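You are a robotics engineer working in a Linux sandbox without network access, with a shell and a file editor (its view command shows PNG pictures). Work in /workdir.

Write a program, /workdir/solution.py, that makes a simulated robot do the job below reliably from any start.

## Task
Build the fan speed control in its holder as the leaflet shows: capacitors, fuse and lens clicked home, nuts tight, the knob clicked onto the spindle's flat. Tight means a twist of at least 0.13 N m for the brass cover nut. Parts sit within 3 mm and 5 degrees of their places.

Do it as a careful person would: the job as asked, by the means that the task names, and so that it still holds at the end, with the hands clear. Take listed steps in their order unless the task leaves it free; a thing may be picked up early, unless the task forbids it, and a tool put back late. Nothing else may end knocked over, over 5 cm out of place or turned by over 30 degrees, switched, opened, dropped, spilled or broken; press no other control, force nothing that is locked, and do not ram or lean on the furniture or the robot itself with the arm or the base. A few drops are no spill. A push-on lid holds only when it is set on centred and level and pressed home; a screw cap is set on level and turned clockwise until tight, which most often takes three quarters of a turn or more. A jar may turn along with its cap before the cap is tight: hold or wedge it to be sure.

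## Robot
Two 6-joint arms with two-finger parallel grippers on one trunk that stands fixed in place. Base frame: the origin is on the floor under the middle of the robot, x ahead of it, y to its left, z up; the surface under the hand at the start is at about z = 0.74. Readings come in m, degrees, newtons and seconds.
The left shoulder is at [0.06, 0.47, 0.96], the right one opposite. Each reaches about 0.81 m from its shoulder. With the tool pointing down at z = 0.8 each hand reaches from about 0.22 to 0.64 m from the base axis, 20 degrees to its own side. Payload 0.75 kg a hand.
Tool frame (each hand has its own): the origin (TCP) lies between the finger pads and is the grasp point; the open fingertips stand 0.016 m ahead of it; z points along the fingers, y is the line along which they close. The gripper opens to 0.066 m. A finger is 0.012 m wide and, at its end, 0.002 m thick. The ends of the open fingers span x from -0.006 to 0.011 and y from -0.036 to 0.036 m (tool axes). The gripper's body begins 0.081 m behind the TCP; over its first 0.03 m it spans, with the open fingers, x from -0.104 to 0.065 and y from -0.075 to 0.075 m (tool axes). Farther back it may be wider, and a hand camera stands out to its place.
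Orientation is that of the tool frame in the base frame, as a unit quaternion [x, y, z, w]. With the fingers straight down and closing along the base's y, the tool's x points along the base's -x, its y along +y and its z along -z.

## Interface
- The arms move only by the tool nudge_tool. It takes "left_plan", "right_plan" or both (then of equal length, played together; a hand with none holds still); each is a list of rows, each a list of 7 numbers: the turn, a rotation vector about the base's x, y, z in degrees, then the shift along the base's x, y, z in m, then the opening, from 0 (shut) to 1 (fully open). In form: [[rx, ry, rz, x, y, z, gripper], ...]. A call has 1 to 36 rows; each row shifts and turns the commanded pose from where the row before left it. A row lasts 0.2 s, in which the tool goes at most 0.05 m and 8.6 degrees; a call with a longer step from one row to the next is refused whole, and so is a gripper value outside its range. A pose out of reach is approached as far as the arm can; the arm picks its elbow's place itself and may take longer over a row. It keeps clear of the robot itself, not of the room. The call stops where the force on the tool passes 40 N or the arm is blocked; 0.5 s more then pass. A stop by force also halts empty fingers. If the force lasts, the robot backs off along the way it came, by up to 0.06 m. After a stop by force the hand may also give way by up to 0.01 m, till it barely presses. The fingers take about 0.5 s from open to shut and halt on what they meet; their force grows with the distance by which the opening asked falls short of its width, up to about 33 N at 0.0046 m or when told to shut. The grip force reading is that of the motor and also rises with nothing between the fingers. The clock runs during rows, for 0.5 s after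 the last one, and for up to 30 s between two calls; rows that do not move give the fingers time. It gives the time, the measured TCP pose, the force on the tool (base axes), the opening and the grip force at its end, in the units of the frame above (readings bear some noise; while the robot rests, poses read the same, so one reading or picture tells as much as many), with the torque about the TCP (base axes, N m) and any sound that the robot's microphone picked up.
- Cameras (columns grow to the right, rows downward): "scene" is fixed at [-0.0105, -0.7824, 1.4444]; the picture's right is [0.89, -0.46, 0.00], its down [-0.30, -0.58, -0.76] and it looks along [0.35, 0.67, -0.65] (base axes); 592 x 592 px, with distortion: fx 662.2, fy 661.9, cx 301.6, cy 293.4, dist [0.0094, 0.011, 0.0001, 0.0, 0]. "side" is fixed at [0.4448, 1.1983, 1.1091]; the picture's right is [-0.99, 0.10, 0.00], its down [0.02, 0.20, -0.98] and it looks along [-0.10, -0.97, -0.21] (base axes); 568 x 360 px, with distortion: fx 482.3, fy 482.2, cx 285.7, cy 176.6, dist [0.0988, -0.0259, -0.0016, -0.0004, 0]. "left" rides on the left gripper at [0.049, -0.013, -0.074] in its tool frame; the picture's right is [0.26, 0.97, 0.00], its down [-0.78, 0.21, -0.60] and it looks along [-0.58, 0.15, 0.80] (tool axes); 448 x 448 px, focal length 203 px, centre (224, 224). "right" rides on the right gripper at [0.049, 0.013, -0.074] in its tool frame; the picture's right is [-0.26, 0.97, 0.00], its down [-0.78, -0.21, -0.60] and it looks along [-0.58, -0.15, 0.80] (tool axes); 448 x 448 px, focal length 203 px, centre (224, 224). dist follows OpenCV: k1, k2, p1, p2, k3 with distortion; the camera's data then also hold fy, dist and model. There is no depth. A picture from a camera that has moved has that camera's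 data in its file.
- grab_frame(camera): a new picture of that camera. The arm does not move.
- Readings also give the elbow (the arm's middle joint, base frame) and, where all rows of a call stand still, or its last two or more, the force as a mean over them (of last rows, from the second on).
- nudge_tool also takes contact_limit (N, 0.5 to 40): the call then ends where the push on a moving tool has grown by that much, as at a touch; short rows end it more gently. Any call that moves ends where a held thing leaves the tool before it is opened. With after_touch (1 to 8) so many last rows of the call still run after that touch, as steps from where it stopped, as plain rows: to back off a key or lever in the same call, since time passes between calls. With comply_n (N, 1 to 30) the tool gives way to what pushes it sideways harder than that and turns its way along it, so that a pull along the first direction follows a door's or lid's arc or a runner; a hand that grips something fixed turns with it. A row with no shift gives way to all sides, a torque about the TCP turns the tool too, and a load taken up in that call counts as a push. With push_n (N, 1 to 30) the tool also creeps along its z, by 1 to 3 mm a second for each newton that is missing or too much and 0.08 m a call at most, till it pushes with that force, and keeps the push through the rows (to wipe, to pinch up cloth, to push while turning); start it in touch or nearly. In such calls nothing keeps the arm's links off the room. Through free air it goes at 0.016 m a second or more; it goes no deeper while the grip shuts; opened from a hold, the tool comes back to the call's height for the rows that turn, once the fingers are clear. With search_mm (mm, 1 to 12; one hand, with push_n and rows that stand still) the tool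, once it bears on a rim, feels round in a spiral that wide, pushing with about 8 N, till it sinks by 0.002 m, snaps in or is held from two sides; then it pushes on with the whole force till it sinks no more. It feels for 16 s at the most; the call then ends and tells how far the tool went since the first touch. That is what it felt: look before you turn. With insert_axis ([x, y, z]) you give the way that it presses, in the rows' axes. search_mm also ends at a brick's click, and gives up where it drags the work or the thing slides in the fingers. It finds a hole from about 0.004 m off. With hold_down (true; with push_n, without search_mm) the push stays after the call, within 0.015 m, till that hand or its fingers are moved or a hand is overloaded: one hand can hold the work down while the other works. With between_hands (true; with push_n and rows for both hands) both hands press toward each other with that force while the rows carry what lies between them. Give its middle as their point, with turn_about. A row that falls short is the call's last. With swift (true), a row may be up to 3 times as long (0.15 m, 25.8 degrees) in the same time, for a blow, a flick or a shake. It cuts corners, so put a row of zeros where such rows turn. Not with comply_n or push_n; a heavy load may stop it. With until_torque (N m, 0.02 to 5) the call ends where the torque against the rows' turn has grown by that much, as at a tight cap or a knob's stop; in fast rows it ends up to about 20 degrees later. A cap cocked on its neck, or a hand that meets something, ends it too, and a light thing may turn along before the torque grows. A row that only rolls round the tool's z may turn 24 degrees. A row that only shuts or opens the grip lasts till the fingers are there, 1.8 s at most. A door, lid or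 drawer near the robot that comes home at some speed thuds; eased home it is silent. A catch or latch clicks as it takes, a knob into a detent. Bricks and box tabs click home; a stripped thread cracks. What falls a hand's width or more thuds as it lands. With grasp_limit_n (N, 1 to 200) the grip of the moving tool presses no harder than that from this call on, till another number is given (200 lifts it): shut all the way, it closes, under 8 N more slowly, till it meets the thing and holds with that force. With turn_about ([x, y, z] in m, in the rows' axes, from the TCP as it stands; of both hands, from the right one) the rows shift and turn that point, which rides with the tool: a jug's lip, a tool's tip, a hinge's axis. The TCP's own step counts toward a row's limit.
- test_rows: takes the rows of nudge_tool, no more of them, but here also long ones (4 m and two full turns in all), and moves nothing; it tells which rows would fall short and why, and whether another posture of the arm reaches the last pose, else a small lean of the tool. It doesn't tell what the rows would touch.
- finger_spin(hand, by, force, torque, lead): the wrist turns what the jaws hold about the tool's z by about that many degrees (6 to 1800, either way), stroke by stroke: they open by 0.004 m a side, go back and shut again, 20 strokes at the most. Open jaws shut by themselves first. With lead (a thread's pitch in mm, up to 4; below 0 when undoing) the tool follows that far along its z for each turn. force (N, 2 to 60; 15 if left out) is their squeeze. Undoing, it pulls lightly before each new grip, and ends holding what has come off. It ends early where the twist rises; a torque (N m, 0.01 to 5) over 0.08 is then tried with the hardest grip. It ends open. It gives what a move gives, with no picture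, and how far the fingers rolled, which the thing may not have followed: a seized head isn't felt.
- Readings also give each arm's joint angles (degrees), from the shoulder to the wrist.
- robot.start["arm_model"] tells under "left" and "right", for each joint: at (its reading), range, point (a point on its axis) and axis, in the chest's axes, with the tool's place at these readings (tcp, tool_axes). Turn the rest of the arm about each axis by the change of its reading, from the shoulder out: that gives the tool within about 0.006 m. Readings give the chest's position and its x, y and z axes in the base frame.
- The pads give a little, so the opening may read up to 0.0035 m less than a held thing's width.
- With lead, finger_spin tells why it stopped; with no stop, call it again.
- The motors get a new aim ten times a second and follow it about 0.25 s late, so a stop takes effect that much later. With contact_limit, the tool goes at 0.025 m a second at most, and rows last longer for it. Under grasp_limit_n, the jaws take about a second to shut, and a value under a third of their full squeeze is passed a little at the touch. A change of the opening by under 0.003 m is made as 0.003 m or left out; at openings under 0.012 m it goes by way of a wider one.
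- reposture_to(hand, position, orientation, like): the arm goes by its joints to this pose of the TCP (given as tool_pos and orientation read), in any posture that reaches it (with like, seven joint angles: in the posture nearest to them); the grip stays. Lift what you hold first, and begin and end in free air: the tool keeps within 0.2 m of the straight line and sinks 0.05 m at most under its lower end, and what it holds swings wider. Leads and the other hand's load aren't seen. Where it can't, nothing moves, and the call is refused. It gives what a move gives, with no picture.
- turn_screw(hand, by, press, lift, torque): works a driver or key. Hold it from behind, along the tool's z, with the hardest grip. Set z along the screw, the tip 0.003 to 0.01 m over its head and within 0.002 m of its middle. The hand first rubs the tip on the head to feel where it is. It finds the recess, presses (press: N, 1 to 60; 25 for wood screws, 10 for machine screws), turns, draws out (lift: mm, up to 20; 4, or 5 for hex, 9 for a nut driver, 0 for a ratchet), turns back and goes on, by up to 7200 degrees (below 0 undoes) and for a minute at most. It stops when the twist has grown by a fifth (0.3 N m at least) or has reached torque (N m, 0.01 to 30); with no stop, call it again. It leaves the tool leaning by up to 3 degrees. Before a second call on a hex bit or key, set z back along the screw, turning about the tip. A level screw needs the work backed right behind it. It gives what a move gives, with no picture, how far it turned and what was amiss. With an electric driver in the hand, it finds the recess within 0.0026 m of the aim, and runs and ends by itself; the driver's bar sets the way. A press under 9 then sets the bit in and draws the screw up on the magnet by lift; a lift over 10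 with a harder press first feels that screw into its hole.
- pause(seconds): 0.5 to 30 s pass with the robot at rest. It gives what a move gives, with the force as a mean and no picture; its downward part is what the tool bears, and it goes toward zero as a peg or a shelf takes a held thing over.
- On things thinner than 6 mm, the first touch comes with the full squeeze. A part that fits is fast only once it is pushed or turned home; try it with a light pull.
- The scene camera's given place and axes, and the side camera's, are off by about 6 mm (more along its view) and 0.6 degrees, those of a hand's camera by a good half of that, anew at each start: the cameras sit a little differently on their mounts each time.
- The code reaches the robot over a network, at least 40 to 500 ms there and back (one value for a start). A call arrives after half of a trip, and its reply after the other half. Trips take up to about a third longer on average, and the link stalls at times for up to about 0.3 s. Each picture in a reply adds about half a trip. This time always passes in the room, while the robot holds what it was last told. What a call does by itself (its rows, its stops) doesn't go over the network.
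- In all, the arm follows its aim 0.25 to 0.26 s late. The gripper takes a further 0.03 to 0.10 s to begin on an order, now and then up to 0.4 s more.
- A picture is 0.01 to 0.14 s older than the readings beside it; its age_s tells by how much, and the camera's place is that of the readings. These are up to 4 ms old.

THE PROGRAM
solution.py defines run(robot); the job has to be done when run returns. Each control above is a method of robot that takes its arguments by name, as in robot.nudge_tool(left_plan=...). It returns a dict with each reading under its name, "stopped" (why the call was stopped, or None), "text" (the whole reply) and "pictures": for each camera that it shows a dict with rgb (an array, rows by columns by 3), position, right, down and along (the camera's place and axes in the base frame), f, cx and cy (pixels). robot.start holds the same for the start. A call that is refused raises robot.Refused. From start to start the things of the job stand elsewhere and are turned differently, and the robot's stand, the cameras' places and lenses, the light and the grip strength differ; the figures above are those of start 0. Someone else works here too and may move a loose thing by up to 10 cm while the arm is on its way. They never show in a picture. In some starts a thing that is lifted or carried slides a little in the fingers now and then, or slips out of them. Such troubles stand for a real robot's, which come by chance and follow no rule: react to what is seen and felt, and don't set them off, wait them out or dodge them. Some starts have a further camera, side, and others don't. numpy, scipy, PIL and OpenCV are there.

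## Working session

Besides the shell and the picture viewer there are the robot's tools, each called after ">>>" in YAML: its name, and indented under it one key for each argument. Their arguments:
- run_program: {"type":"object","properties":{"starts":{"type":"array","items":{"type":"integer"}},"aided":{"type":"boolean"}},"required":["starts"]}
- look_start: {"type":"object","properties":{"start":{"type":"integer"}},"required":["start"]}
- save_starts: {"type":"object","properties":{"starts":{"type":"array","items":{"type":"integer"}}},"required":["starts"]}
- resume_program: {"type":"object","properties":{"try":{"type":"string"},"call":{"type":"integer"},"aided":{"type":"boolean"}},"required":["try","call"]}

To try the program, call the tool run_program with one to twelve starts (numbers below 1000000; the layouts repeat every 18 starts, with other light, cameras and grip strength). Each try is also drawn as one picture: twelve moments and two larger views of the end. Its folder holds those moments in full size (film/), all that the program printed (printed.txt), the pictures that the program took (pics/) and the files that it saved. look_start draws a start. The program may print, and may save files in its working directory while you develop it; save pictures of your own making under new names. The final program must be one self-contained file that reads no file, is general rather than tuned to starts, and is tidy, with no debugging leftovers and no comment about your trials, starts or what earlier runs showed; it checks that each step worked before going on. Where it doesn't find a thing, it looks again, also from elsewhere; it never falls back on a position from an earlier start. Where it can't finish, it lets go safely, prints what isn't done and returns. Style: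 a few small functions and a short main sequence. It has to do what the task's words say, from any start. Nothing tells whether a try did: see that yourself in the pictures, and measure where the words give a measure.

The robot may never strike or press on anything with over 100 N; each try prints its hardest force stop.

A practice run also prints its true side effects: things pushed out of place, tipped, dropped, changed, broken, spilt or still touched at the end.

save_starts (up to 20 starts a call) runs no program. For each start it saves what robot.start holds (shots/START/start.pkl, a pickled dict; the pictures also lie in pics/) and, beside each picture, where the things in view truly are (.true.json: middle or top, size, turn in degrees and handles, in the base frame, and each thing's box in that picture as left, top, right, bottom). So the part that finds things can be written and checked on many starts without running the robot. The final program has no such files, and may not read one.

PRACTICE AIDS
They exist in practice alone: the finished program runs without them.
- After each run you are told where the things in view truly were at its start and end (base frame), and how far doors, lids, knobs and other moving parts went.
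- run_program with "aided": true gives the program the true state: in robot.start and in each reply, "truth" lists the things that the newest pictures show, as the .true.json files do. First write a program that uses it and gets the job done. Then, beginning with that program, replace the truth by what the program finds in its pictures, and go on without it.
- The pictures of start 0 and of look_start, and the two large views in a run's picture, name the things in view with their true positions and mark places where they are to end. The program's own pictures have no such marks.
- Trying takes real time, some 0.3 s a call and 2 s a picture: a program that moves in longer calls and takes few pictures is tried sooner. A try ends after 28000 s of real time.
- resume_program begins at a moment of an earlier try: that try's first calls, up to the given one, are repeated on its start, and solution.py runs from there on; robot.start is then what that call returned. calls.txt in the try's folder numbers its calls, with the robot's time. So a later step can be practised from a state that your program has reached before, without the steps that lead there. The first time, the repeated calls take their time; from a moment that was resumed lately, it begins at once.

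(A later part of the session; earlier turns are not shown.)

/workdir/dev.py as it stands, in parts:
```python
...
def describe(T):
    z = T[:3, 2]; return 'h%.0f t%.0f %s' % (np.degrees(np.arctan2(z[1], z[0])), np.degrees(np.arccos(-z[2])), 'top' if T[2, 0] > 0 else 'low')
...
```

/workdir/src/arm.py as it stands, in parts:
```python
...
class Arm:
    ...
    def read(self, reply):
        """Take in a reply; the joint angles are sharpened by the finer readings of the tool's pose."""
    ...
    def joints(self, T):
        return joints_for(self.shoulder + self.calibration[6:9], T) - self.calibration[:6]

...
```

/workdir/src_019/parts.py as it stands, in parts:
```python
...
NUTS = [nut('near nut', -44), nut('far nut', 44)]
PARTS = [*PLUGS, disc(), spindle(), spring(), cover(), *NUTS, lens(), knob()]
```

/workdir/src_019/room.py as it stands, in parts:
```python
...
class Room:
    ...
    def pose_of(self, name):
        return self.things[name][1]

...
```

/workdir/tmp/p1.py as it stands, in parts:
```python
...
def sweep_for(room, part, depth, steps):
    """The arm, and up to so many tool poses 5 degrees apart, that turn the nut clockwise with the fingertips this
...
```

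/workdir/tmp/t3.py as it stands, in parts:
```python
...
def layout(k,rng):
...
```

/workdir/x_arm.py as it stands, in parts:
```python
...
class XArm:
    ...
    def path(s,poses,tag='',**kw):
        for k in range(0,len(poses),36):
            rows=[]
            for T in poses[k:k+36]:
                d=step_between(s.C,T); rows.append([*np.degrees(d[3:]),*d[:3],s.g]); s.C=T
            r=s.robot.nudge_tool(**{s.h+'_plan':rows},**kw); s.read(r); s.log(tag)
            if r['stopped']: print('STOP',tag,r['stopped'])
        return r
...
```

```bash
cd /workdir; cat src/find.py src/main.py dev.py
```

```text
# ---------------------------------------------------------------- finding the parts

RANDOM = np.random.default_rng(0)


def map_furniture(room, views):
    """Find the table's outline, the leaflet and the parts board."""
    base = room.pose_of('base')
    green = cv2.morphologyEx(np.uint8(chart(views, [TABLE], TABLE_Z)[..., 0] > .4), cv2.MORPH_OPEN, np.ones((4, 4)))
    outline = cv2.approxPolyDP(cv2.convexHull(cv2.findNonZero(green)), 1, True)[:, 0]
    top = cv2.fillConvexPoly(0 * green, cv2.convexHull(outline), 1)
    room.inland = cv2.distanceTransform(np.pad(top, 1), cv2.DIST_L2, 5)[1:-1, 1:-1] * CHART_STEP
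    yaw = np.degrees(np.arctan2(base[1, 0], base[0, 0]))
    behind = np.abs((CHART - base[:2, 3]) @ base[:2, 0] - .13) < .09
    guess, _ = spot(room.prepare(views, 'leaflet', 'wall'), LEAFLET_FOOT, (BACKDROP, TABLE), TABLE_Z, yaw + np.arange(-8, 9), behind)
    leaflet = refine(views, LEAFLET, guess, spread((6, 8, .3), (.1, .1, 1)), (9, 6, 4, 2)).pose
    table = Shape([Solid([(*CHART[i, j] / MM, z) for j, i in outline for z in (-30, -4)], TABLE, 999)])
    room.things.update(leaflet=(LEAFLET, leaflet), wall=(WALL, leaflet), table=(table, shift(TABLE_Z * Z)))
    guess, match = spot(room.prepare(views), TRAY, (WOOD,), TRAY_Z, range(-90, 90, 3), top)
    fits = [refine(views, TRAY, guess @ turn(Z, half), spread((5, 5, 1), (.2, .2, 2)), (7, 4, 2, 1.5)) for half in (0, 180)]
    if match > .25:
        room.things['tray'] = (TRAY, max(fits, key=lambda fit: fit.share).pose)


def colour_evidence(views, part):
    """For each view and paint of the part, a picture that is above 0 for that paint and below 0 against it."""
    evidence = []
    for view in views:
        strange, maps = view.strangeness(), {}
        for paint in set(part.shape.patches[2]) - {BARE}:
            like = np.maximum(view.likeness(paint), .5 * strange) - .35
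            maps[paint] = np.where(view.unexplained(paint) > 0, like, np.minimum(like, .5 * strange) - .1).astype(np.float32)
        evidence.append(maps)
    return evidence


def colour_match(views, evidence, part, poses):
    """For each pose, how much of the part's surface shows its paints, beside a part of its mean size that all does."""
    points, normals, paints = part.shape.patches
    placed, gain = apply(poses, points), 0
    weights = np.where((paints == STEEL) & (part.paint != STEEL), .4, 1)
    for view, maps in zip(views, evidence):
        eye = unit(apply(inverse(poses), view.camera[:3, 3][None])[:, 0] - part.shape.middle)
        areas, pixels = np.maximum(eye @ normals.T, 0) * weights, view.project(placed)
        areas *= view.inside(pixels)
        for paint, picture in maps.items():
            gain = gain + (areas[:, paints == paint] * sample(picture, pixels[:, paints == paint])).sum(1)
    return gain / (len(views) * .65 * (np.linalg.norm(normals, axis=1) @ weights) / 4)


def rough_poses(views, evidence, part, poses, count, level):
    """Move the poses about, level or freely, till they match the colours; gives the best few and their matches."""
    poses, middle = poses @ shift(part.shape.middle), shift(-part.shape.middle)
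    size = np.linalg.norm(part.shape.high - part.shape.middle)
    scale = np.r_[[3 * MM + size / 10] * 2, np.array([3 * MM, .15, .15]) * (not level), .15]
    for shrink in np.geomspace(1, .15, 10):
        steps = RANDOM.normal(size=(len(poses), 8 + 200 // len(poses), 6)) * scale * shrink
        steps[:, 0] = 0
        turns = Rotation.from_rotvec(steps[..., 3:].reshape(-1, 3)).as_matrix().reshape(steps.shape[:2] + (3, 3))
        trials = pose(turns @ poses[:, None, :3, :3], poses[:, None, :3, 3] + steps[..., :3])
        lowest = (trials[..., 2, :3] @ (part.shape.corners - part.shape.middle).T).min(-1) + trials[..., 2, 3]
        trials[..., 2, 3] += np.maximum(TABLE_Z - MM - lowest, 0)
        scores = colour_match(views, evidence, part, trials.reshape(-1, 4, 4) @ middle).reshape(trials.shape[:2])
        poses, scores = trials[np.arange(len(poses)), scores.argmax(1)], scores.max(1)
        keep = distinct(part, poses, scores)[:max(count, int(len(poses) * .7))]
        poses, scores = poses[keep], scores[keep]
    return poses[:count] @ middle, scores[:count]


def resting_poses(room, part, rest, place):
    """The part at rest, turned all ways, with its first solid above the place and on whatever is there."""
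    below = [thing for name, thing in room.things.items() if name in ('tray', 'base', 'contact disc', 'cover') and name != part.name]
    eye = np.r_[place[:2], 1]
    depths = cast(below, eye, unit(np.array([(x, y, -.25) for x, y in product((-4 * MM, 0, 4 * MM), repeat=2)])))[0]
    T = part.resting(rest, np.r_[0, 0, max(1 - np.median(depths), TABLE_Z)])
    return shift(eye - Z) @ turn(Z, np.arange(0, 360, 20)) @ shift(-apply(T, part.shape.middles[0]) * [1, 1, 0]) @ T


def distinct(part, poses, scores):
    """Indices of the poses, best first, without those that are turned nearly like a better one."""
    keep = []
    for k in np.argsort(-scores):
        if not keep or turn_apart(part.look_alikes, poses[k], poses[keep]).min() > 18:
            keep.append(k)
    return keep


def turn_apart(twins, T, others):
    """Degrees between a pose and others, at the twin that is nearest."""
    traces = np.einsum('tij,...ij->...t', (T @ twins)[:, :3, :3], others[..., :3, :3])
    return np.degrees(np.arccos(np.clip((traces.max(-1) - 1) / 2, -1, 1)))


def views_of(views, point, count):
    """The views that show the point best."""
    def merit(view):
        pixel = view.project(point)
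        seen = view.inside(pixel, 15) and view.expected[int(pixel[1]) // 4, int(pixel[0]) // 4] not in (FINGER, BACKDROP)
        return seen / np.linalg.norm(point - view.camera[:3, 3])
    return [view for view in sorted(views, key=merit, reverse=True)[:count] if merit(view)]


def candidates(room, views, part):
    """Where the views show something like the part: (match, pose), best first."""
    room.prepare(views, part.name)
    size = np.sqrt(np.prod(np.sort(part.shape.high - part.shape.low)[1:])) / CHART_STEP / 3
    peaks = []
    for height in (TABLE_Z, TRAY_Z, BASE_Z):
        top = min(apply(part.resting(part.rests[0], height * Z), part.shape.solids[0].corners)[:, 2].max(), height + .04)
        like = chart(views, [part.paint], .7 * top + .3 * height)[..., 0] * (room.inland > 0)
        score = cv2.GaussianBlur(like, (0, 0), size) - .7 * cv2.GaussianBlur(like, (0, 0), 2.5 * size)
        peaks += [(score[i, j], *CHART[i, j], height) for i, j in np.argwhere((score == cv2.dilate(score, np.ones((7, 7)))) & (score > .02))]
    found, places = [], []
    for score, *place in sorted(peaks, reverse=True):
        near = views_of(views, np.array(place), 4)
        if near and len(found) < 4 and score > .35 * max(peaks)[0] and all(np.linalg.norm(np.subtract(place, other)[:2]) > .018 for other in places):
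            starts = np.concatenate([resting_poses(room, part, rest, place) for rest in part.rests[:2]])
            poses, scores = rough_poses(near, colour_evidence(near, part), part, starts, 1, True)
            found.append((scores[0], poses[0]))
            places.append(place)
    return sorted(found, key=lambda find: -find[0])


def line_evidence(views, part, T):
    """How well the part's thin lines (pins, pointer) stand out where this pose shows them; below 0 if they don't."""
    total = 0.
    for view, (start, end) in product(views, part.lines):
        points, eye = apply(T, np.linspace(start, end, 6)), view.camera[:3, 3]
        pixels, distance = view.project(points), np.linalg.norm(points - eye, axis=1)
        scale = view.focal / distance.mean()
        across = unit(pixels[-1] - pixels[0]) @ [[0, 1], [-1, 0]] * scale * MM
        seen = view.inside(pixels) & (cast(view.hiders + [(part.shape, T)], eye, view.rays(pixels))[0] > distance - 2.5 * MM)
        profile = np.sqrt(sample(view.rgb, pixels[:, None] + np.arange(-3, 3.1, .5)[:, None] * across))
        if seen.sum() > 2:
            profile = profile[seen].mean(0)
            ridge = np.minimum(*[np.linalg.norm(profile[4:9] - flank, axis=1) for flank in (profile[:5], profile[8:])]).max()
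            total += (min(ridge, 3) - .8) * np.linalg.norm(pixels[-1] - pixels[0]) / np.linalg.norm(end - start) / 1500
    return total


def off_place(room, part, T):
    """How far this pose of the part is from its place: to the side and upward in m, and turned in degrees."""
    home = room.pose_of('base') @ part.place
    way = apply(T, part.shape.middle) - apply(home, part.shape.middle)
    tilt = np.degrees(np.arccos(np.clip((part.twins[:, 2, 2] * T[2, 2]).max(), -1, 1)))
    return np.linalg.norm(way[:2]), way[2], tilt if part.round else turn_apart(part.twins, T, home)


def unrest(room, part, T):
    """A penalty for a pose that floats, sinks into something, leans on nothing or is an unusual one to rest in."""
    if off_place(room, part, T)[0] < 4 * MM:
        return 0
    points = apply(T, part.shape.skin_points)
    gaps = [points[:, 2].min() - TABLE_Z] + [shape.distance(apply(inverse(U), points)).min()
                                             for name, (shape, U) in room.things.items() if name not in (part.name, 'table')]
    first, second = np.sort(gaps)[:2] / MM
    lean = min(np.linalg.norm((part.twins[:, :3, :3] @ T[2, :3]) - rest[2, :3], axis=1).min() for rest in part.rests)
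    unusual = min(abs(T[2, 2] - part.rests[0][2, 2]), 1.5)
    return min(.03 * max(abs(first) - 1, 0), .2) + min(lean, .1) * (.3 + (second > 3)) + .05 * unusual


def fit_part(room, views, part, guess):
    """The pose near the guess that best matches edges and colours in the views, and how well it does."""
    evidence, place = colour_evidence(room.prepare(views, part.name), part), apply(guess, part.shape.middles[0])
    level, free, reaches = spread((4, 4, .5), (.5, .5, 12)), spread(4, 12), (7, 5, 3, 2, 1.5)
    fits, middle = [], shift(part.shape.middles[0])
    if off_place(room, part, guess)[0] < 4 * MM:
        fits.append(refine(views, part.shape, guess, free, reaches))
    for rest in part.rests:
        poses = rough_poses(views, evidence, part, resting_poses(room, part, rest, place), 2, True)[0]
        fits += [refine(views, part.shape, T, level, reaches) for T in poses]
    leans = pose(Rotation.from_rotvec(RANDOM.normal(size=(54, 3)) * [.5, .5, 0]).as_matrix(), place + 3 * MM * Z) @ shift(-place)
    starts = leans @ np.tile(resting_poses(room, part, part.rests[0], place), (3, 1, 1))
    fits += [refine(views, part.shape, T, free, reaches) for T in rough_poses(views, evidence, part, starts, 5, False)[0]]
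    if part.pointed:
        pointed = [max(fit.pose @ turn(Z, np.arange(0, 360, 8)), key=lambda T: line_evidence(views, part, T)) for fit in fits]
        fits = [refine(views, part.shape, T, free if k else level, reaches[1:]) for k, T in enumerate(pointed)]
    length = np.median([fit.length for fit in fits]) + 2
    match = lambda fit: colour_match(views, evidence, part, fit.pose[None])[0]
    merit = lambda fit: ((fit.share - .3) * fit.length / length + .3 * match(fit) - unrest(room, part, fit.pose)
                         + .03 * line_evidence(views, part, fit.pose))
    best = max(fits, key=merit)
    if len(part.twins) > 1:
        others = [best.pose @ middle @ turn(axis, 180) @ inverse(middle) for axis in (X, Y)]
    elif part.pointed:
        others = []
    else:
        others = best.pose @ middle @ turn(Z, np.arange(20, 360, 20)) @ inverse(middle)
        others = others[np.argsort(-colour_match(views, evidence, part, others))[:6]]
    prior = free if unrest(room, part, best.pose) > .02 else level
    best = max([best] + [refine(views, part.shape, T, prior, reaches[1:]) for T in others], key=merit)
    return best.pose, best.share, match(best)


def find_among(room, views, part):
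    """Place the part where the views show it best; False if they don't show it."""
    found = candidates(room, views, part)
    fits = [fit_part(room, views_of(views, apply(T, part.shape.middle), 4) or views, part, T)
            for match, T in found if match > max(found[0][0] - .2, 0)]
    fits = [fit for fit in fits if fit[1] > .33 and fit[2] > .1]
    if fits:
        room.things[part.name] = (part.shape, max(fits, key=lambda fit: fit[1] + .5 * fit[2])[0])
    report('find', part.name, [(round(float(f[1]), 2), round(float(f[2]), 2)) for f in fits])
    return bool(fits)


def nearest_arm(room, point):
    return min(room.arms, key=lambda arm: np.linalg.norm(point - arm.shoulder))


def inspect(room, part, least_share=.33):
    """Look at the part from close by and from three sides; False if it isn't where it was."""
    guess, views = room.pose_of(part.name), []
    middle, size = apply(guess, part.shape.middle), np.linalg.norm(part.shape.high - part.shape.middle)
    for extra in (.02, 0, 0):
        arm = nearest_arm(room, middle)
        arm.opening = FULL_WIDTH
        view = look_at(room, arm, middle, .115 + size * .8 + extra, views, -.3)
        views += [view] if view else []
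    if not views:
        return False
    T, share, match = fit_part(room, views, part, guess)
    if np.linalg.norm(apply(T, part.shape.middle) - middle) > 8 * MM:
        T, share, match = max([(T, share, match), fit_part(room, views, part, T)], key=lambda fit: fit[1])
    report('inspect', part.name, len(views), share, match, views=views, part=part, T=T)
    if share < least_share or match < .2 and off_place(room, part, T)[0] > 4 * MM:
        return False
    sunk = TABLE_Z - apply(T, part.shape.corners)[:, 2].min()
    room.things[part.name] = (part.shape, shift(max(sunk, 0) * Z) @ T)
    return True


def locate(room, part):
    """Make sure where the part is: look where it was, then round about, then all over the table."""
    if part.name in room.things:
        if inspect(room, part, .42):
            return
        middle = apply(room.things.pop(part.name)[1], part.shape.middle) * [1, 1, 0] + TRAY_Z * Z
        with room.careful():
            views = [look_at(room, nearest_arm(room, middle + step), middle + step, .22)
                     for step in .06 * np.array([-X, Y, X, -Y])]
        if find_among(room, [view for view in views if view], part) and inspect(room, part):
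            return
    room.things.pop(part.name, None)
    with room.careful():
        views = survey(room, room.arms[0]) + survey(room, room.arms[1])
    if not (find_among(room, views, part) and inspect(room, part)):
        room.things.pop(part.name, None)
        raise Setback(f'the {part.name} is not to be seen')


# ---------------------------------------------------------------- the job

def deliver(room, part, carry):
    """Seat the held part, let go of it and make sure that it sits right."""
    try:
        seat(room, carry.arm, part, inverse(room.pose_of('base')) @ carry.target)
    except Setback:
        if not (part.clicks and carry.arm.clicked):
            raise
    if part.clicks:
        room.fitted.add(part.name)
    let_go(room, carry.arm, part)
    if not part.clicks:
        see_placed(room, carry.arm, part)
        if not in_place(room, part):
            raise Setback(f'the {part.name} does not sit right')


def carry_on(room, part):
    """Take the part one carry nearer its place; True once it sits there."""
    locate(room, part)
    if not part.clicks and in_place(room, part):
        return True
    carry = None if lying_on(room, part) else next_carry(room, part, room.pose_of('base') @ part.place)
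    if carry is None:
        make_room(room, part)
        return False
    report('carry', part.name, carry.arm.side, carry.width * 1e3, describe(carry.pick), describe(carry.target @ carry.grasp), carry.last)
    tool = approach(room, part, carry)
    with room.trying(part, carry.grasp):
        pick(room, part, carry, tool)
        if carry.last:
            deliver(room, part, carry)
        else:
            put(room, carry.arm, part, carry.target)
    return carry.last


def install(room, part):
    """One go at fitting the part; True once it is fitted."""
    if part.name not in room.fitted and not carry_on(room, part):
        return False
    if part in NUTS:
        checkpoint(room, 'on', part.name)
        tighten(room, part)
    room.fitted.add(part.name)
    room.things[part.name] = (part.shape, room.pose_of('base') @ part.place)
    return True


def keep_at(room, step, *what):
    """Repeat the step till it is through; after a setback free the hands and begin anew."""
    for _ in range(12):
        try:
            for arm in room.arms:
                free_hand(room, arm)
            if step(room, *what):
                return True
        except Setback as setback:
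            print(f'Setback: {setback}.')
            report('SETBACK', str(setback))
            checkpoint(room, 'setback')
    return False


def withdraw(room):
    for arm in room.arms:
        free_hand(room, arm)
        room.park(arm)
    return True


def run(robot):
    room = Room(robot)
    if keep_at(room, get_to_know):
        checkpoint(room, 'known')
        for part in PARTS:
            if not keep_at(room, install, part):
                break
            checkpoint(room, 'done', part.name)
    keep_at(room, withdraw)
    missing = [part.name for part in PARTS if part.name not in room.fitted]
    print(f'Not fitted: {", ".join(missing)}.' if missing else 'The fan speed control is built.')


import pickle, time, traceback, re, os
np.set_printoptions(suppress=True, linewidth=200, precision=2)
LOG = []
QUIET = {'sight', 'survey', 'close', 'mount'}
NV = [0]
def _vd(view):
    if not hasattr(view, 'file'):
        NV[0] += 1; view.file = os.path.abspath('v%d.png' % NV[0]); cv2.imwrite(view.file, view.picture['rgb'], [cv2.IMWRITE_PNG_COMPRESSION, 1])
    return dict(pic={k: v for k, v in view.picture.items() if k != 'rgb'}, file=view.file, camera=view.camera, colour=view.table_colour, hand=view.hand, truth=view.truth)
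class Abort(Exception): pass
COUNT = {}
def report(*words, view=None, views=None, part=None, **data):
    if words[0] not in QUIET: print('%5.0f' % CLOCK[0], *[round(float(w), 2) if isinstance(w, (float, np.floating)) else w for w in words], flush=True)
    if words[0] in ('SETBACK', 'carry', 'aside'):
        key = (words[0], len(ROOM[0].fitted)); COUNT[key] = COUNT.get(key, 0) + 1
        if COUNT[key] > (7 if words[0] == 'carry' else 3) or CLOCK[0] > 4300: raise Abort(key)
    if view is not None or data or views or words[0] == 'SETBACK':
        entry = dict(kind='report', new=1, tag=words[0], words=words, t=CLOCK[0], **data)
        if view is not None: entry.update(_vd(view))
        if views: entry.update(views=[_vd(v) for v in views])
        if ROOM: entry.update(things={n: T for n, (s, T) in ROOM[0].things.items()})
        if part: entry.update(part=part.name)
        LOG.append(entry)
CLOCK, TRUTH, ROOM, REPLY = [0.], [None], [], [None]
MOUNT0 = {}
_View_init, _look, _read, _Arm_init, _Room_init = View.__init__, Arm.look, Arm.read, Arm.__init__, Room.__init__
def _vi(self, picture, *a):
    _View_init(self, picture, *a); self.picture = picture
View.__init__ = _vi
def _ri(self, robot):
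    _Room_init(self, robot); ROOM[:] = [self]
Room.__init__ = _ri
_KEYS = set()
class _Spy:
    def __init__(s, robot): s._r = robot
    def __getattr__(s, n):
        f = getattr(s._r, n)
        if not callable(f) or isinstance(f, type): return f
        def g(**k):
            r = f(**k); NCALL[0] += 1; CLOCK[0] = r.get('clock', CLOCK[0]) or CLOCK[0]; TRUTH[0] = r.get('truth') or TRUTH[0]; REPLY[0] = r
            for key in set(r) - _KEYS:
                if len(_KEYS) > 15 and not re.search('mean force|joints allow|taken|heard', key): print('   new key', key, str(r[key])[:200] if key not in ('truth', 'pictures') else '')
            _KEYS.update(r)
            heard = [l for l in r['text'].split('\n') if re.search('sound|heard|click|thud|crack', l.lower())]
            if heard: print('%5.0f' % CLOCK[0], 'SOUND', heard)
            if r.get('stopped'): print('%5.0f' % CLOCK[0], 'STOPPED', r['stopped'])
            return r
        return g
def _ai(self, robot, side):
    _Arm_init(self, _Spy(robot), side); MOUNT0[side] = self.mount; TRUTH[0] = robot.start.get('truth')
Arm.__init__ = _ai
def _lk(self):
    v = _look(self); v.hand = dict(side=self.side, tool=self.tool, width=self.width, q=self.q); v.truth = TRUTH[0]; return v
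Arm.look = _lk
def _rd(self, reply):
    _read(self, reply)
    if hasattr(self, 'mount'): LOG.append(dict(kind='move', h=self.side, q=self.q, aim=self.aim, T=self.tool, F=self.force, M=self.torque, w=self.width, t=CLOCK[0]))
Arm.read = _rd
_command = Arm.command
def _cm(self, aims, **o):
    _command(self, aims, **o); LOG[-1].update(aim=self.aim, sent=True, load=self.load is not None)
Arm.command = _cm
def dump(): pickle.dump(LOG, open('log.pkl', 'wb'))
def truth(name, tr=None):
    tr = tr or TRUTH[0] or []; tr = tr['things'] if isinstance(tr, dict) else tr
    return [t for t in tr if name in t['name']]
def describe(T):
    z = T[:3, 2]; return 'h%.0f t%.0f %s' % (np.degrees(np.arctan2(z[1], z[0])), np.degrees(np.arccos(-z[2])), 'top' if T[2, 0] > 0 else 'low')
def mmdeg(step): return step * np.repeat([1e3, 57.3], 3)

NCALL = [0]
def checkpoint(room, *tag):
    shapes = {n: s.corners for n, (s, T) in room.things.items() if n == 'table'}
    arms = [{k: v for k, v in vars(a).items() if k not in ('robot', 'load')} for a in room.arms]
    loads = [a.load and ([p.name for p in PARTS if p.shape is a.load[0]][0], a.load[1]) for a in room.arms]
    extra = {k: v for k, v in vars(room).items() if k not in ('arms', 'things')}
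    pickle.dump(dict(n=NCALL[0], clock=CLOCK[0], poses={n: T for n, (s, T) in room.things.items()}, shapes=shapes, arms=arms, loads=loads, extra=extra, tag=tag), open(f'ck{NCALL[0]}.pkl', 'wb'))
    print('%5.0f' % CLOCK[0], 'CK', NCALL[0], *tag, flush=True)
def restore(robot, path):
    d = pickle.load(open(path, 'rb')); room = Room.__new__(Room); ROOM[:] = [room]
    shapes = dict(base=FIXTURE, tray=TRAY, leaflet=LEAFLET, wall=WALL, stand=STAND, table=Shape([Solid(d['shapes']['table'] / MM, TABLE, 999)]), **{p.name: p.shape for p in PARTS})
    room.things = {n: (shapes[n], T) for n, T in d['poses'].items()}; room.screwed = set(); room.failed_grasps = {p.name: [] for p in PARTS}; vars(room).update(d['extra']); room.arms = []
    for state, load in zip(d['arms'], d['loads']):
        a = Arm.__new__(Arm); vars(a).update(state); a.robot = _Spy(robot); a.load = load and (shapes[load[0]], load[1]); room.arms.append(a)
    NCALL[0], CLOCK[0] = d['n'], d['clock']
    return room, d['tag']
def resumed(robot):
    """The checkpoint that fits the clock of a resumed try."""
    import glob
    clock = robot.start.get('clock') or 0
    if clock < 1: return None
    for path in sorted(glob.glob('/workdir/runs/*/ck*.pkl'), reverse=True):
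        d = pickle.load(open(path, 'rb'))
        if abs(d['clock'] - clock) < 1.5 and d['shapes']:
            print('resumed', path); return restore(robot, path)
    raise SystemExit('no checkpoint at %s' % clock)
TN={'blue capacitor':'blue film','yellow capacitor':'yellow film','red capacitor':'red film','contact disc':'disc','cover':'cream','near nut':'nut','far nut':'nut'}
def truth_of(part, T):
    t = min(truth(TN.get(part.name, part.name)), key=lambda t: np.linalg.norm(t['centre'] - T[:3, 3]), default=None)
    return t and (t['centre'], t['yaw'], t['tilt'])
_run, _Room = run, Room
def run(robot):
    global Room, get_to_know
    t0 = time.time(); got = resumed(robot)
    if got: Room, get_to_know = (lambda robot: got[0]), (lambda room: True)
    try: _run(robot)
    except Abort as a: print('ABORT', a)
    except Exception: traceback.print_exc(file=__import__('sys').stdout)
    finally:
        dump(); print('real', time.time() - t0, 'cpu', time.process_time())
    print(' ' * 2500)
```

```bash
cd /workdir; cat src/work.py
```

```text
# ---------------------------------------------------------------- picking up and putting down

def see_load(room, arm, part, fresh=False):
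    """Check how the part sits in the fingers; what is known of that is only given up for a much better match."""
    view, = room.prepare([arm.look()], part.name)
    tool = arm.tool
    held, pinch = tool @ arm.load[1], apply(tool, FINGERTIP)
    across = unit(np.cross(tool[:3, 1], pinch - view.camera[:3, 3]))
    frame = pose(np.c_[across, tool[:3, 1], np.cross(across, tool[:3, 1])])

    def fit(lean, freedom, reaches):
        T = shift(pinch) @ turn(tool[:3, 1], lean) @ shift(-pinch) @ held
        lever = np.block([[np.eye(3), -cross_matrix(pinch - T[:3, 3])], [np.zeros((3, 3)), np.eye(3)]])
        return refine([view], part.shape, T, lever.T @ spread(*freedom, frame) @ lever, reaches)

    kept = fit(0, (.01, .01), (1.5,))
    shifted = fit(0, ((2, .3, .01), (.5, .01, .5)), (12, 8, 5, 3, 2, 1.5))
    turned = max((fit(lean, ((1, .3, .02), (.5, 8, .5)), (9, 6, 4, 2, 1.5)) for lean in (0, 14, -14, 30, -30)),
                 key=lambda fit: fit.share)
    best = shifted if shifted.share > kept.share + (0 if fresh else .1) else kept
    best = turned if turned.share > max(kept.share, shifted.share) + .2 else best
    report('load', part.name, [f is best for f in (kept, shifted, turned)].index(True), np.array([f.share for f in (kept, shifted, turned)]), mmdeg(step_between(arm.load[1], inverse(tool) @ best.pose)), views=[view], part=part, T=best.pose, held=held)
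    if best.share < .2:
        raise Setback(f'the {part.name} does not show in the fingers as it should')
    arm.load = (part.shape, inverse(tool) @ best.pose)
    if turn_apart(np.eye(4)[None], held, best.pose) > 7:
        raise Setback(f'the {part.name} has turned in the fingers')
    return view


def approach(room, part, carry):
    """Bring the open hand before the part; gives the tool pose to grip it at, as now seen."""
    arm, before = carry.arm, room.pose_of(part.name)
    room.take_turn(arm)
    arm.opening = max(carry.opening, .045)
    room.travel(arm, arm.joints(carry.pick @ shift(-BACK_OFF * Z)))
    views = room.prepare([arm.look()], part.name)
    fit = refine(views, part.shape, before, spread((1.5, 1.5, .3), (.1, .1, 2)), (7, 5, 3, 2, 1.5))
    report('approach', part.name, fit.share, mmdeg(step_between(before, fit.pose)), views=views, part=part, T=fit.pose)
    if fit.share < .3:
        raise Setback(f'the {part.name} is not where it was')
    return fit.pose @ inverse(before) @ carry.pick


def pick(room, part, carry, tool):
    arm, arm.opening = carry.arm, carry.opening
    Stroke(arm, tool, FINGERTIP).reach(tool, (1.1, 1.1, 1.6))
    arm.grip(0)
    report('gripped', arm.width * 1e3, carry.width * 1e3)
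    if not -3 * MM - carry.width / 20 < arm.width - carry.width < 2 * MM:
        arm.grip(carry.opening)
        raise Setback(f'the fingers missed the {part.name}')
    off = step_between(shift(FINGERTIP), inverse(arm.tool) @ tool @ shift(FINGERTIP)) * [1, 0, 1, 0, 1, 0]
    arm.load, arm.heard = (part.shape, nudged(shift(FINGERTIP), off) @ inverse(carry.grasp @ shift(FINGERTIP))), ''
    del room.things[part.name]
    arm.glide(shift(lift_for(part) * Z) @ arm.tool, .2)
    see_load(room, arm, part, fresh=True)


def let_go(room, arm, part):
    room.things[part.name] = (part.shape, arm.tool @ arm.load[1])
    arm.load = None
    arm.grip(arm.width + 6.5 * MM)
    arm.glide(arm.tool @ shift(-BACK_OFF * Z), .25)


def put(room, arm, part, target):
    """Set the part down on the table."""
    room.travel(arm, arm.joints(shift(25 * MM * Z) @ target @ inverse(arm.load[1])))
    tool = shift(3 * MM * Z) @ target @ inverse(arm.load[1])
    stroke = Stroke(arm, tool, apply(arm.load[1], part.shape.middle))
    stroke.reach(tool, 2, 2)
    stroke.go(3.5 * MM)
    report('put', mmdeg(step_between(target, arm.tool @ arm.load[1])))
    let_go(room, arm, part)


def free_hand(room, arm):
    """After a setback: rise from whatever is near, and set down what the hand still holds."""
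    part = next((part for part in PARTS if arm.load and part.shape is arm.load[0]), None)
    if part and arm.width < 2.5 * MM:
        room.things[part.name] = (part.shape, part.resting(part.rests[0], np.r_[apply(arm.tool, FINGERTIP)[:2], TABLE_Z]))
        part = arm.load = None
    if not part and arm.opening == 0:
        arm.grip(arm.width + 10 * MM)
    if room.clearance(arm, arm.q, arm.width, arm.load)[0] < 8 * MM:
        try:
            arm.glide(shift(lift_for(part or PARTS[0]) * Z) @ arm.tool, .2)
        except Setback:
            if part:
                let_go(room, arm, part)
            raise
    if part:
        put(room, arm, part, free_stop(room, arm, part))


def loose_beside(room, part, within):
    """The other loose parts that come this near the part, nearest first."""
    points = apply(room.pose_of(part.name), part.shape.skin_points)
    gaps = {other: other.shape.distance(apply(inverse(room.pose_of(other.name)), points)).min() for other in PARTS
            if other is not part and other.name in room.things.keys() - room.fitted}
    return sorted((other for other in gaps if gaps[other] < within), key=gaps.get)


def lying_on(room, part):
    return [other for other in loose_beside(room, part, 5 * MM) if np.isfinite(
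        cast([room.things[part.name]], apply(room.pose_of(other.name), other.shape.middle), -Z[None])[0][0])]


def make_room(room, part):
    """Move what lies on the part to a free spot; else the part itself, else what lies beside it."""
    for other in lying_on(room, part) or [part, *loose_beside(room, part, 25 * MM)]:
        if other is not part:
            locate(room, other)
        carry = any_carry(room, other)
        if carry:
            report('aside', other.name, carry.arm.side, carry.width * 1e3, describe(carry.pick))
            tool = approach(room, other, carry)
            with room.trying(other, carry.grasp):
                pick(room, other, carry, tool)
            return put(room, carry.arm, other, free_stop(room, carry.arm, other))
    raise Setback(f'no hand gets at the {part.name}')


# ---------------------------------------------------------------- fitting

HOVER = 2.5 * MM


def see_assembly(room, view):
    """The base's pose as this picture has it, judged by the cover once that is on."""
    name, shape = ('cover', room.things['cover'][0]) if 'cover' in room.fitted else ('base', BASE)
    others = [thing for key, thing in room.things.items() if key != name]
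    loads = [(arm.load[0], arm.tool @ arm.load[1]) for arm in room.arms if arm.load]
    view.expect(others + loads + [(HOLDER, room.pose_of('base'))])
    fit = refine([view], shape, room.pose_of(name), spread((1.2, 1.2, .2), (.05, .05, .4)), (6, 4, 3, 2, 1.5))
    report('assembly', fit.share, mmdeg(step_between(room.pose_of(name), fit.pose)), views=[view], shape=name, T=fit.pose)
    return fit.pose if fit.share > .3 else room.pose_of(name)


def hover(room, arm, part, place):
    """Bring the part just over its place. Gives the stroke that does so, and the place as now seen."""
    above = lambda home: shift((part.entry + HOVER) * Z) @ home @ inverse(arm.load[1])
    room.travel(arm, arm.joints(shift(2 * Stroke.LENGTH * Z) @ above(room.pose_of('base') @ place)))
    home = see_assembly(room, see_load(room, arm, part)) @ place
    stroke = Stroke(arm, above(home), arm.load[1][:3, 3])
    stroke.reach(above(home), (.7, .7, 1.2), 3)
    missed = stroke.miss(above(home))
    home = see_assembly(room, see_load(room, arm, part)) @ place
    stroke.correct(stroke.miss(above(home)) - missed)
    return stroke, home


def feelers(part, radii):
    """Steps aside from the place, and turns, at which to feel for it: first none, then a spiral of these radii."""
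    radii = np.r_[0, 0, 0, radii]
    count = np.arange(len(radii))
    return np.c_[radii[:, None] * MM * turn(Z, 137.5 * count)[:, :3, 0], np.zeros((len(radii), 2)),
                 np.radians(part.wiggle) * (count % 3 - 1) * radii]


def push_in(part, stroke, height, rim, aimed):
    """Follow the part down while it gives way, then press it. True if it is home."""
    arm, bottom = stroke.arm, part.entry + HOVER
    while stroke.depth < bottom and height() < rim + HOVER - stroke.depth + 1.5 * MM and not arm.clicked:
        stroke.press(min(stroke.depth + max(2.5 * MM, part.entry / 6), bottom), 2.5)
        report('lowered', stroke.depth * 1e3, height() * 1e3, arm.force)
    for force in (8, 15, 19, 23, 27) if part.clicks else (5,):
        entered = height() < rim - 2 * MM
        if arm.clicked or not (entered or aimed and force <= 15):
            break
        stroke.press(stroke.depth, force)
        report('press', force, height() * 1e3, arm.force)
    low = height() < part.slack + rim - part.entry
    if low or entered or aimed:
        stroke.press(stroke.depth, 0)
    return arm.clicked if part.clicks else low


def feel_home(arm, part, stroke, home, steps):
    """Try the steps with light strokes, and push the part home where it enters. True if it is in."""
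    height = lambda: (arm.tool @ arm.load[1])[2, 3] - home[2, 3]
    landings, sunk = [part.entry], 0
    for step, following in zip(steps, np.roll(steps, -1, 0)):
        stroke.go(HOVER + 2.5 * MM, 2.5)
        miss = stroke.miss(nudged(home, step) @ inverse(arm.load[1])) * [1, 1, 0, 0, 0, 1]
        report('peck', step[:2] * 1e3, mmdeg(step_between(home, arm.tool @ arm.load[1])), arm.force)
        landings.append(height())
        rim = max(part.entry, np.percentile(landings, 70, method='lower'))
        if push_in(part, stroke, height, rim, np.linalg.norm(miss[:2]) < 1.3 * MM):
            return True
        sunk += height() < rim - part.entry / 2
        if sunk == 3:
            return not part.clicks
        stroke.correct(.5 * miss + following - step)
    return False


def seat(room, arm, part, place):
    """Feel for the part's place; failing that, rise, look afresh and feel more widely."""
    for radii in np.linspace(.7, 1.9, 7), np.linspace(1.2, 3, 10):
        if feel_home(arm, part, *hover(room, arm, part, place), feelers(part, radii)):
            return
        arm.glide(shift(lift_for(part) * Z) @ arm.tool, .2)
    raise Setback(f'the {part.name} does not go home')


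def in_place(room, part):
    aside, above, turned = off_place(room, part, room.pose_of(part.name))
    report('off', part.name, aside * 1e3, above * 1e3, turned)
    if part.name in room.screwed:
        return aside < 10 * MM
    return aside < 2.5 * MM and above < max(part.slack, 3.5 * MM) and turned < 4.5


def see_placed(room, arm, part):
    """Measure the part against the assembly, from two sides."""
    home, views = room.pose_of('base') @ part.place, [arm.look()]
    arm.opening = FULL_WIDTH
    views += filter(None, [look_at(room, arm, apply(home, part.shape.middle), .125 + part.shape.radii.max() * .8, views, -.3)])
    for view in views:
        view.camera = room.pose_of('base') @ inverse(see_assembly(room, view)) @ view.camera
    room.prepare(views, part.name)
    guesses = [shift(share * part.entry * Z) @ home for share in (0, .4, 1)]
    guesses += list(home @ turn(Z, [-40, -20, 20, 40])) if part.name == 'spindle' else []
    fits = [refine(views, part.shape, guess, spread(2, (3, 3, 6)), (7, 5, 3, 2, 1.5)) for guess in guesses]
    best = max(fits, key=lambda fit: (fit.share - .3) * fit.length)
    report('placed', part.name, np.array([f.share for f in fits]), mmdeg(step_between(home, best.pose)), truth_of(part, home), views=views, part=part, T=best.pose)
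    if best.share < .33:
        raise Setback(f'the {part.name} does not show in its place')
    room.things[part.name] = (part.shape, best.pose)


# ---------------------------------------------------------------- turning the nuts

NUT_OPENING = 28 * MM
TIGHT = .11  # N m over the running twist; the pads slip at about twice as much


def sweep_for(room, part):
    """The arm, and its tool poses in a row, that turn the nut clockwise as far as may be in one go.
    A nearly straight elbow is hard to steer, so that way counts for less."""
    headings, best = np.arange(360, -360, -5), (0,)
    centre = apply(room.pose_of(part.name), 18 * MM * Z)
    for arm, tilt, flip, (elbow, worth) in product(room.arms, range(0, 56, 5), (0, 180), ((35, 1), (28, .55))):
        tools = hand_pose(centre, headings, tilt, flip) @ shift(4 * MM * Z - FINGERTIP)
        q = arm.joints(tools)
        good = (strain(q) < 1.6) & (q[:, 2] > elbow) & np.r_[True, np.abs(np.diff(q, axis=0)).max(1) < 12]
        if good.any():
            good[good] = room.clearance(arm, q[good], NUT_OPENING, ignore=[part.name], far=5 * MM) > 3 * MM
        for run in np.split(np.arange(len(q)), np.flatnonzero(~good)):
            run = run[1:][max(0, len(run) - 31) // 2:][:30]
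            if len(run) > 4:
                best = max(best, ((len(run) - 2) * worth * (1 - tilt / 200), arm, tools[run]), key=lambda option: option[0])
    if len(best) == 1:
        raise Setback(f'no hand can turn the {part.name}')
    return best[1:]


def see_nut(room, arm, part):
    """Where the nut's foot is now."""
    views = room.prepare([arm.look()], part.name)
    fit = refine(views, part.shape, room.pose_of(part.name), spread(1, .1), (4, 3, 2, 1.5))
    report('nut', fit.share, off_place(room, part, fit.pose)[1] * 1e3, truth_of(part, fit.pose), views=views, part=part, T=fit.pose)
    if fit.share < .3:
        raise Setback(f'the {part.name} does not show on its stud')
    room.things[part.name] = (part.shape, shift(fit.pose[:3, 3]))
    return fit.pose[:3, 3]


def turn_hand(arm, foot, angles, limits):
    """Turn the hand about the nut in short pulls, till the twist passes the pull's limit. Gives the twists."""
    start, twists = arm.tool, []
    gripping = arm.opening == 0
    for pull, limit in zip(angles, limits):
        path = shift(foot - 3 * MM * gripping * Z) @ turn(Z, pull) @ shift(-foot) @ start
        arm.follow(arm.joints(path), .9, free=not gripping)
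        twists.append(arm.twist(limit - TIGHT / 2))
        if twists[-1] > limit:
            break
    report('turned', arm.width * 1e3, np.array(twists), np.array(limits), apply(inverse(start), foot + 18 * MM * Z) * 1e3,
           apply(inverse(arm.tool), foot + 18 * MM * Z) * 1e3, (arm.tool - start)[2, 3] * 1e3)
    return twists


def tighten(room, part):
    """Run the nut down stroke by stroke, till three strokes in a row end with the hardest grip slipping on it."""
    foot = room.pose_of(part.name)[:3, 3]
    room.things[part.name] = (part.shape, shift(foot))
    arm, tools = sweep_for(room, part)
    report('sweep', arm.side, len(tools) * 5, describe(tools[0]), describe(tools[-1]), arm.joints(tools)[:, 2].min())
    room.take_turn(arm)
    arm.opening = NUT_OPENING
    room.travel(arm, arm.joints(tools[0] @ shift(-BACK_OFF * Z)))
    tools, foot = shift(-foot) @ tools, see_nut(room, arm, part)
    room.screwed.add(part.name)
    angles = np.array_split(-5. * np.arange(1, len(tools)), (len(tools) + 5) // 7)
    running, firm, lag = [], 0, np.zeros(3)
    for _ in range(10 * 72 // len(tools) + 4):
        miss = apply(shift(foot) @ tools[0], FINGERTIP) - apply(arm.tool, FINGERTIP)
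        if np.linalg.norm(miss) > 4 * MM:
            Stroke(arm, shift(foot) @ tools[0], FINGERTIP).reach(shift(foot) @ tools[0], (1.5, 1.5, 2))
        if running:
            lag += .5 * miss.clip(-4 * MM, 4 * MM)
            arm.grip(0)
        down = running and off_place(room, part, shift(foot))[1] < 2.5 * MM
        limits = np.median(running, 0) + TIGHT if down else np.full(len(angles), np.inf)
        twists = turn_hand(arm, foot, angles, limits)
        running += [] if down else [twists]
        firm = firm + 1 if (twists > limits[:len(twists)]).any() else 0
        arm.grip(NUT_OPENING)
        if firm == 3:
            return arm.glide(arm.tool @ shift(-BACK_OFF * Z), .25)
        arm.follow(arm.joints(shift(foot + lag) @ tools[sum(map(len, angles[:len(twists)]))::-1]))
        foot = see_nut(room, arm, part)
    raise Setback(f'the {part.name} does not come tight')
```

```bash
cd /workdir; cat > ed.py <<'E'
import os
def sub(path, old, new, count=1):
    if not os.path.exists(path) or os.path.isdir(path): path = f'/workdir/src/{path}.py'
    s = open(path).read()
    assert old in s, (path, old)
    open(path, 'w').write(s.replace(old, new, count))
E
diff -r src src_019 && ./py tmp/p1.py && ./mk dev.py; cat tmp/t3.py; cat tmp/off.py; cat py
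```

```text
diff -r src/arm.py src_019/arm.py
117c117
<     def follow(self, path, speed=1., free=True, **options):
---
>     def follow(self, path, speed=1., free=True):
133c133
<         self.command([*aims, aims[-1]], **options)
---
>         self.command([*aims, aims[-1]])
exec(open('tmp/off.py').read())
import glob, time, json
def report(*a, **k): pass
KEY={'blue capacitor':'blue film','yellow capacitor':'yellow film','red capacitor':'red film','fuse':'fuse','contact disc':'disc','spindle':'spindle','spring':'spring','cover':'cream','near nut':'nut','far nut':'nut','lens':'lens','knob':'knob'}
class Fake:
    def __init__(s,k): s.start=pickle.load(open(f'/workdir/shots/{k}/start.pkl','rb'))
def layout(k,rng):
    room=Room(Fake(k)); tr=json.load(open(f'/workdir/shots/{k%18}/pics/000_scene.true.json'))['things']
    get=lambda n:[t for t in tr if n in t['name']]
    b=get('control base')[0]['centre']; room.things['base']=(FIXTURE,shift([*b[:2],BASE_Z]))
    l=get('leaflet')
    if l: l=l[0]['centre']; room.things['leaflet']=(LEAFLET,shift([l[0]-.062,l[1],.74]))
    room.things['wall']=(WALL,shift([b[0]+.09,0,.74]))
    t=get('board')[0]; room.things['tray']=(TRAY,shift([*t['centre'][:2],TRAY_Z])@turn(Z,t['yaw']+90))
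    g=CHART; room.inland=np.minimum(g[...,0]-b[0]+.17,np.minimum(g[...,1]-b[1]+.55,.55-g[...,1]))
    for p in PARTS:
        ts=get(KEY[p.name])
        if len(ts)<=(p.name=='far nut'): continue
        t=ts[p.name=='far nut']
        z=.752 if t['foot_top_z'][0]>.749 else .74
        rest=p.rests[0] if (t['tilt']>60)==(p.rests[0][2,2]<.5) or len(p.rests)==1 else p.rests[1]
        yaw=t['yaw']+90+180*rng.integers(2) if p.name=='cover' else rng.uniform(0,360)
        c=np.r_[t['centre'][:2],z]
        for n in range(300):
            T=p.resting(turn(Z,yaw)@rest,c+np.r_[rng.normal(size=2)*n*1e-4,0])
            if min(sh.distance(apply(inverse(U)@T,p.shape.skin_points)).min() for sh,U in room.things.values())>-2e-4: break
        room.things[p.name]=(p.shape,T)
    return room
def go(room, arm, T):
    q=arm.joints(T); ok=room.route(arm,q) is not None; arm.q=q; return '' if ok else ' NOROUTE'
def simulate(room):
    B=room.pose_of('base'); print(B[:2,3])
    for a in room.arms: a.q=a.joints(hand_pose([.26,.42*a.sign,1.02],-15*a.sign))
    for p in PARTS:
        if p.name in room.things:
            t=time.time(); out=[]
            for n in range(5):
                riders=lying_on(room,p); q=p
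                c=None if riders else next_carry(room,p,B@p.place)
                if c is None:
                    for q in riders or [p,*loose_beside(room,p,.025)]:
                        c=any_carry(room,q)
                        if c: break
                    else: out.append('FAIL'); break
                    out.append('ASIDE '+q.name)
                a=c.arm; a.opening=max(c.opening,.045); r=go(room,a,c.pick@shift(-BACK_OFF*Z))
                a.q=a.joints(shift(lift_for(q)*Z)@c.pick); a.load=(q.shape,inverse(c.grasp)); a.width=c.width; del room.things[q.name]
                try: target=c.target if c.target is not None else free_stop(room,a,q)
                except Setback: out.append('NOSTOP'); a.load=None; break
                r+=go(room,a,shift((q.entry+.0245 if c.last else .025)*Z)@target@c.grasp)
                if c.last and n<1 and '-s' in sys.argv:
                    try: free_stop(room,a,q)
                    except Setback: r+=' nostop'
                a.load=None; a.q=a.joints(target@c.grasp@shift(-BACK_OFF*Z))
                out.append(f'{c.arm.side[0]} w{c.width*1e3:.0f}+{(c.opening-c.width)*1e3:.0f} [{describe(c.pick)}]>[{describe(target@c.grasp)}]'+(' q2=%.0f'%c.arm.joints(target@c.grasp)[2] if c.last else '')+r)
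                room.things[q.name]=(q.shape,target)
                if c.last: break
            else: out.append('FAIL')
            room.things[p.name]=(p.shape,B@p.place)
            if p in NUTS:
                try: a,tools=sweep_for(room,p); out.append('sweep %s %d %s'%(a.side[0],len(tools)*5,describe(tools[0])))
                except Setback: out.append('FAIL sweep')
            print(p.name[:8].ljust(8),'%.1fs'%(time.time()-t),' | '.join(out),flush=True)
        room.things[p.name]=(p.shape,B@p.place); room.fitted.add(p.name)
for arg in sys.argv[1:]:
    if arg[0]=='-': continue
    print('==',arg,end=' ')
    if '_' in arg:
        n=[l.split()[2] for l in open(f'runs/{arg}/printed.txt') if 'CK' in l and 'known' in l][0]
        simulate(ck(arg,n))
    else: simulate(layout(int(arg),np.random.default_rng(int(arg))))
import sys, types
src=open('/workdir/solution.py').read()
exec(src)
from tl import grid, gam, up
BY={p.name:p for p in PARTS}
def ck(run,n):
    return restore(types.SimpleNamespace(start={}), f'/workdir/runs/{run}/ck{n}.pkl')[0]
def topview(room, fn='/workdir/tmp/a.png', extra=(), c=(.5,0), half=.3, px=900):
    g=np.linspace(half,-half,px); P=np.dstack([*np.meshgrid(g+c[0],g+c[1],indexing='ij'),np.full((px,px),.74)]).reshape(-1,3)
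    eye=np.r_[c,30.]
    d,p=cast([t for n,t in room.things.items() if n not in ('wall',)]+list(extra),eye,unit(P-eye))
    pal=np.array([(90,130,90),(200,160,100),(90,60,50),(30,120,60),(220,30,30),(230,200,30),(30,60,220),(250,250,250),(190,150,50),(150,150,160),(20,20,20),(240,230,190),(70,70,70),(200,200,200),(0,0,0)],np.uint8)
    cv2.imwrite(fn,pal[p].reshape(px,px,3)[...,::-1])
#!/bin/bash
cd /workdir
OMP_NUM_THREADS=1 OPENBLAS_NUM_THREADS=1 PYTHONPATH=/workdir:$PYTHONPATH python "$@"
```

```bash
cd /workdir; ./py tmp/p1.py && ./mk dev.py; sed -i "s/a,tools=sweep_for(room,p); out.append('sweep %s %d %s'%(a.side\[0\],len(tools)\*5,describe(tools\[0\])))/out+=['sweep %s %d %s q2=%.0f'%(a.side[0],len(tools)*5,describe(tools[0]),a.joints(tools)[:,2].min()) for a,tools in (sweep_for(room,p,.004,30),sweep_for(room,p,.0165,10))]/" tmp/t3.py
cat > tmp/n5.py <<'E'
s=open('tmp/t3.py').read(); exec(s[:s.index('for arg in sys.argv')])
for k in (0,4,5,15,2,11,10,1,9,13,12):
    room=layout(k,np.random.default_rng(k)); B=room.pose_of('base')
    for p in PARTS[:8]: room.things[p.name]=(p.shape,B@p.place)
    for p in NUTS:
        room.things[p.name]=(p.shape,B@p.place); out=[]
        for d,n in (.004,30),(.0165,10):
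            try:
                a,tools=sweep_for(room,p,d,n); out.append('%s %d %s q2=%.0f'%(a.side[0],len(tools)*5,describe(tools[0]),a.joints(tools)[:,2].min()))
            except Setback: out.append('FAIL')
        print(k,B[:2,3],p.name,out)
E
./py tmp/n5.py
```

```text
2072 solution.py
0 [ 0.415 -0.07 ] near nut ['r 150 h125 t0 low q2=73', 'r 50 h-35 t0 low q2=74']
0 [ 0.415 -0.07 ] far nut ['r 150 h120 t5 low q2=50', 'r 50 h-55 t0 low q2=49']
4 [0.465 0.03 ] near nut ['l 150 h-35 t0 low q2=51', 'l 50 h-85 t0 low q2=52']
4 [0.465 0.03 ] far nut ['l 135 h20 t30 low q2=37', 'l 50 h-20 t20 low q2=53']
5 [ 0.465 -0.07 ] near nut ['r 150 h125 t0 low q2=60', 'r 50 h-35 t0 low q2=62']
5 [ 0.465 -0.07 ] far nut ['r 150 h115 t20 low q2=35', 'r 50 h65 t15 low q2=54']
15 [ 0.465 -0.02 ] near nut ['r 150 h125 t15 low q2=49', 'r 50 h75 t5 low q2=49']
15 [ 0.465 -0.02 ] far nut ['r 120 h105 t35 low q2=37', 'r 50 h70 t25 low q2=51']
2 [0.515 0.03 ] near nut ['l 150 h25 t10 low q2=36', 'l 50 h-25 t10 low q2=51']
2 [0.515 0.03 ] far nut ['l 100 h5 t35 low q2=37', 'l 50 h-20 t30 low q2=48']
11 [ 0.515 -0.02 ] near nut ['r 140 h115 t25 low q2=37', 'r 50 h75 t15 low q2=48']
11 [ 0.515 -0.02 ] far nut ['r 80 h80 t35 low q2=39', 'r 50 h65 t30 low q2=37']
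10 [ 0.515 -0.07 ] near nut ['r 150 h115 t10 low q2=48', 'r 50 h70 t5 low q2=51']
10 [ 0.515 -0.07 ] far nut ['r 115 h95 t35 low q2=40', 'r 50 h65 t25 low q2=49']
1 [0.565 0.03 ] near nut ['l 125 h15 t30 low q2=36', 'l 50 h-20 t20 low q2=48']
1 [0.565 0.03 ] far nut ['l 70 h-5 t40 low q2=36', 'l 50 h-15 t40 low q2=41']
9 [0.565 0.08 ] near nut ['l 150 h35 t15 low q2=37', 'l 50 h-15 t10 low q2=49']
9 [0.565 0.08 ] far nut ['l 95 h10 t35 low q2=36', 'l 50 h-10 t35 low q2=51']
13 [ 0.565 -0.02 ] near nut ['r 115 h100 t35 low q2=37', 'r 50 h70 t30 low q2=54']
13 [ 0.565 -0.02 ] far nut ['r 45 h60 t40 low q2=36', 'r 40 h55 t40 low q2=29']
12 [ 0.565 -0.07 ] near nut ['r 145 h110 t30 low q2=35', 'r 50 h65 t15 low q2=49']
12 [ 0.565 -0.07 ] far nut ['r 70 h70 t35 low q2=38', 'r 50 h60 t40 low q2=50']
```

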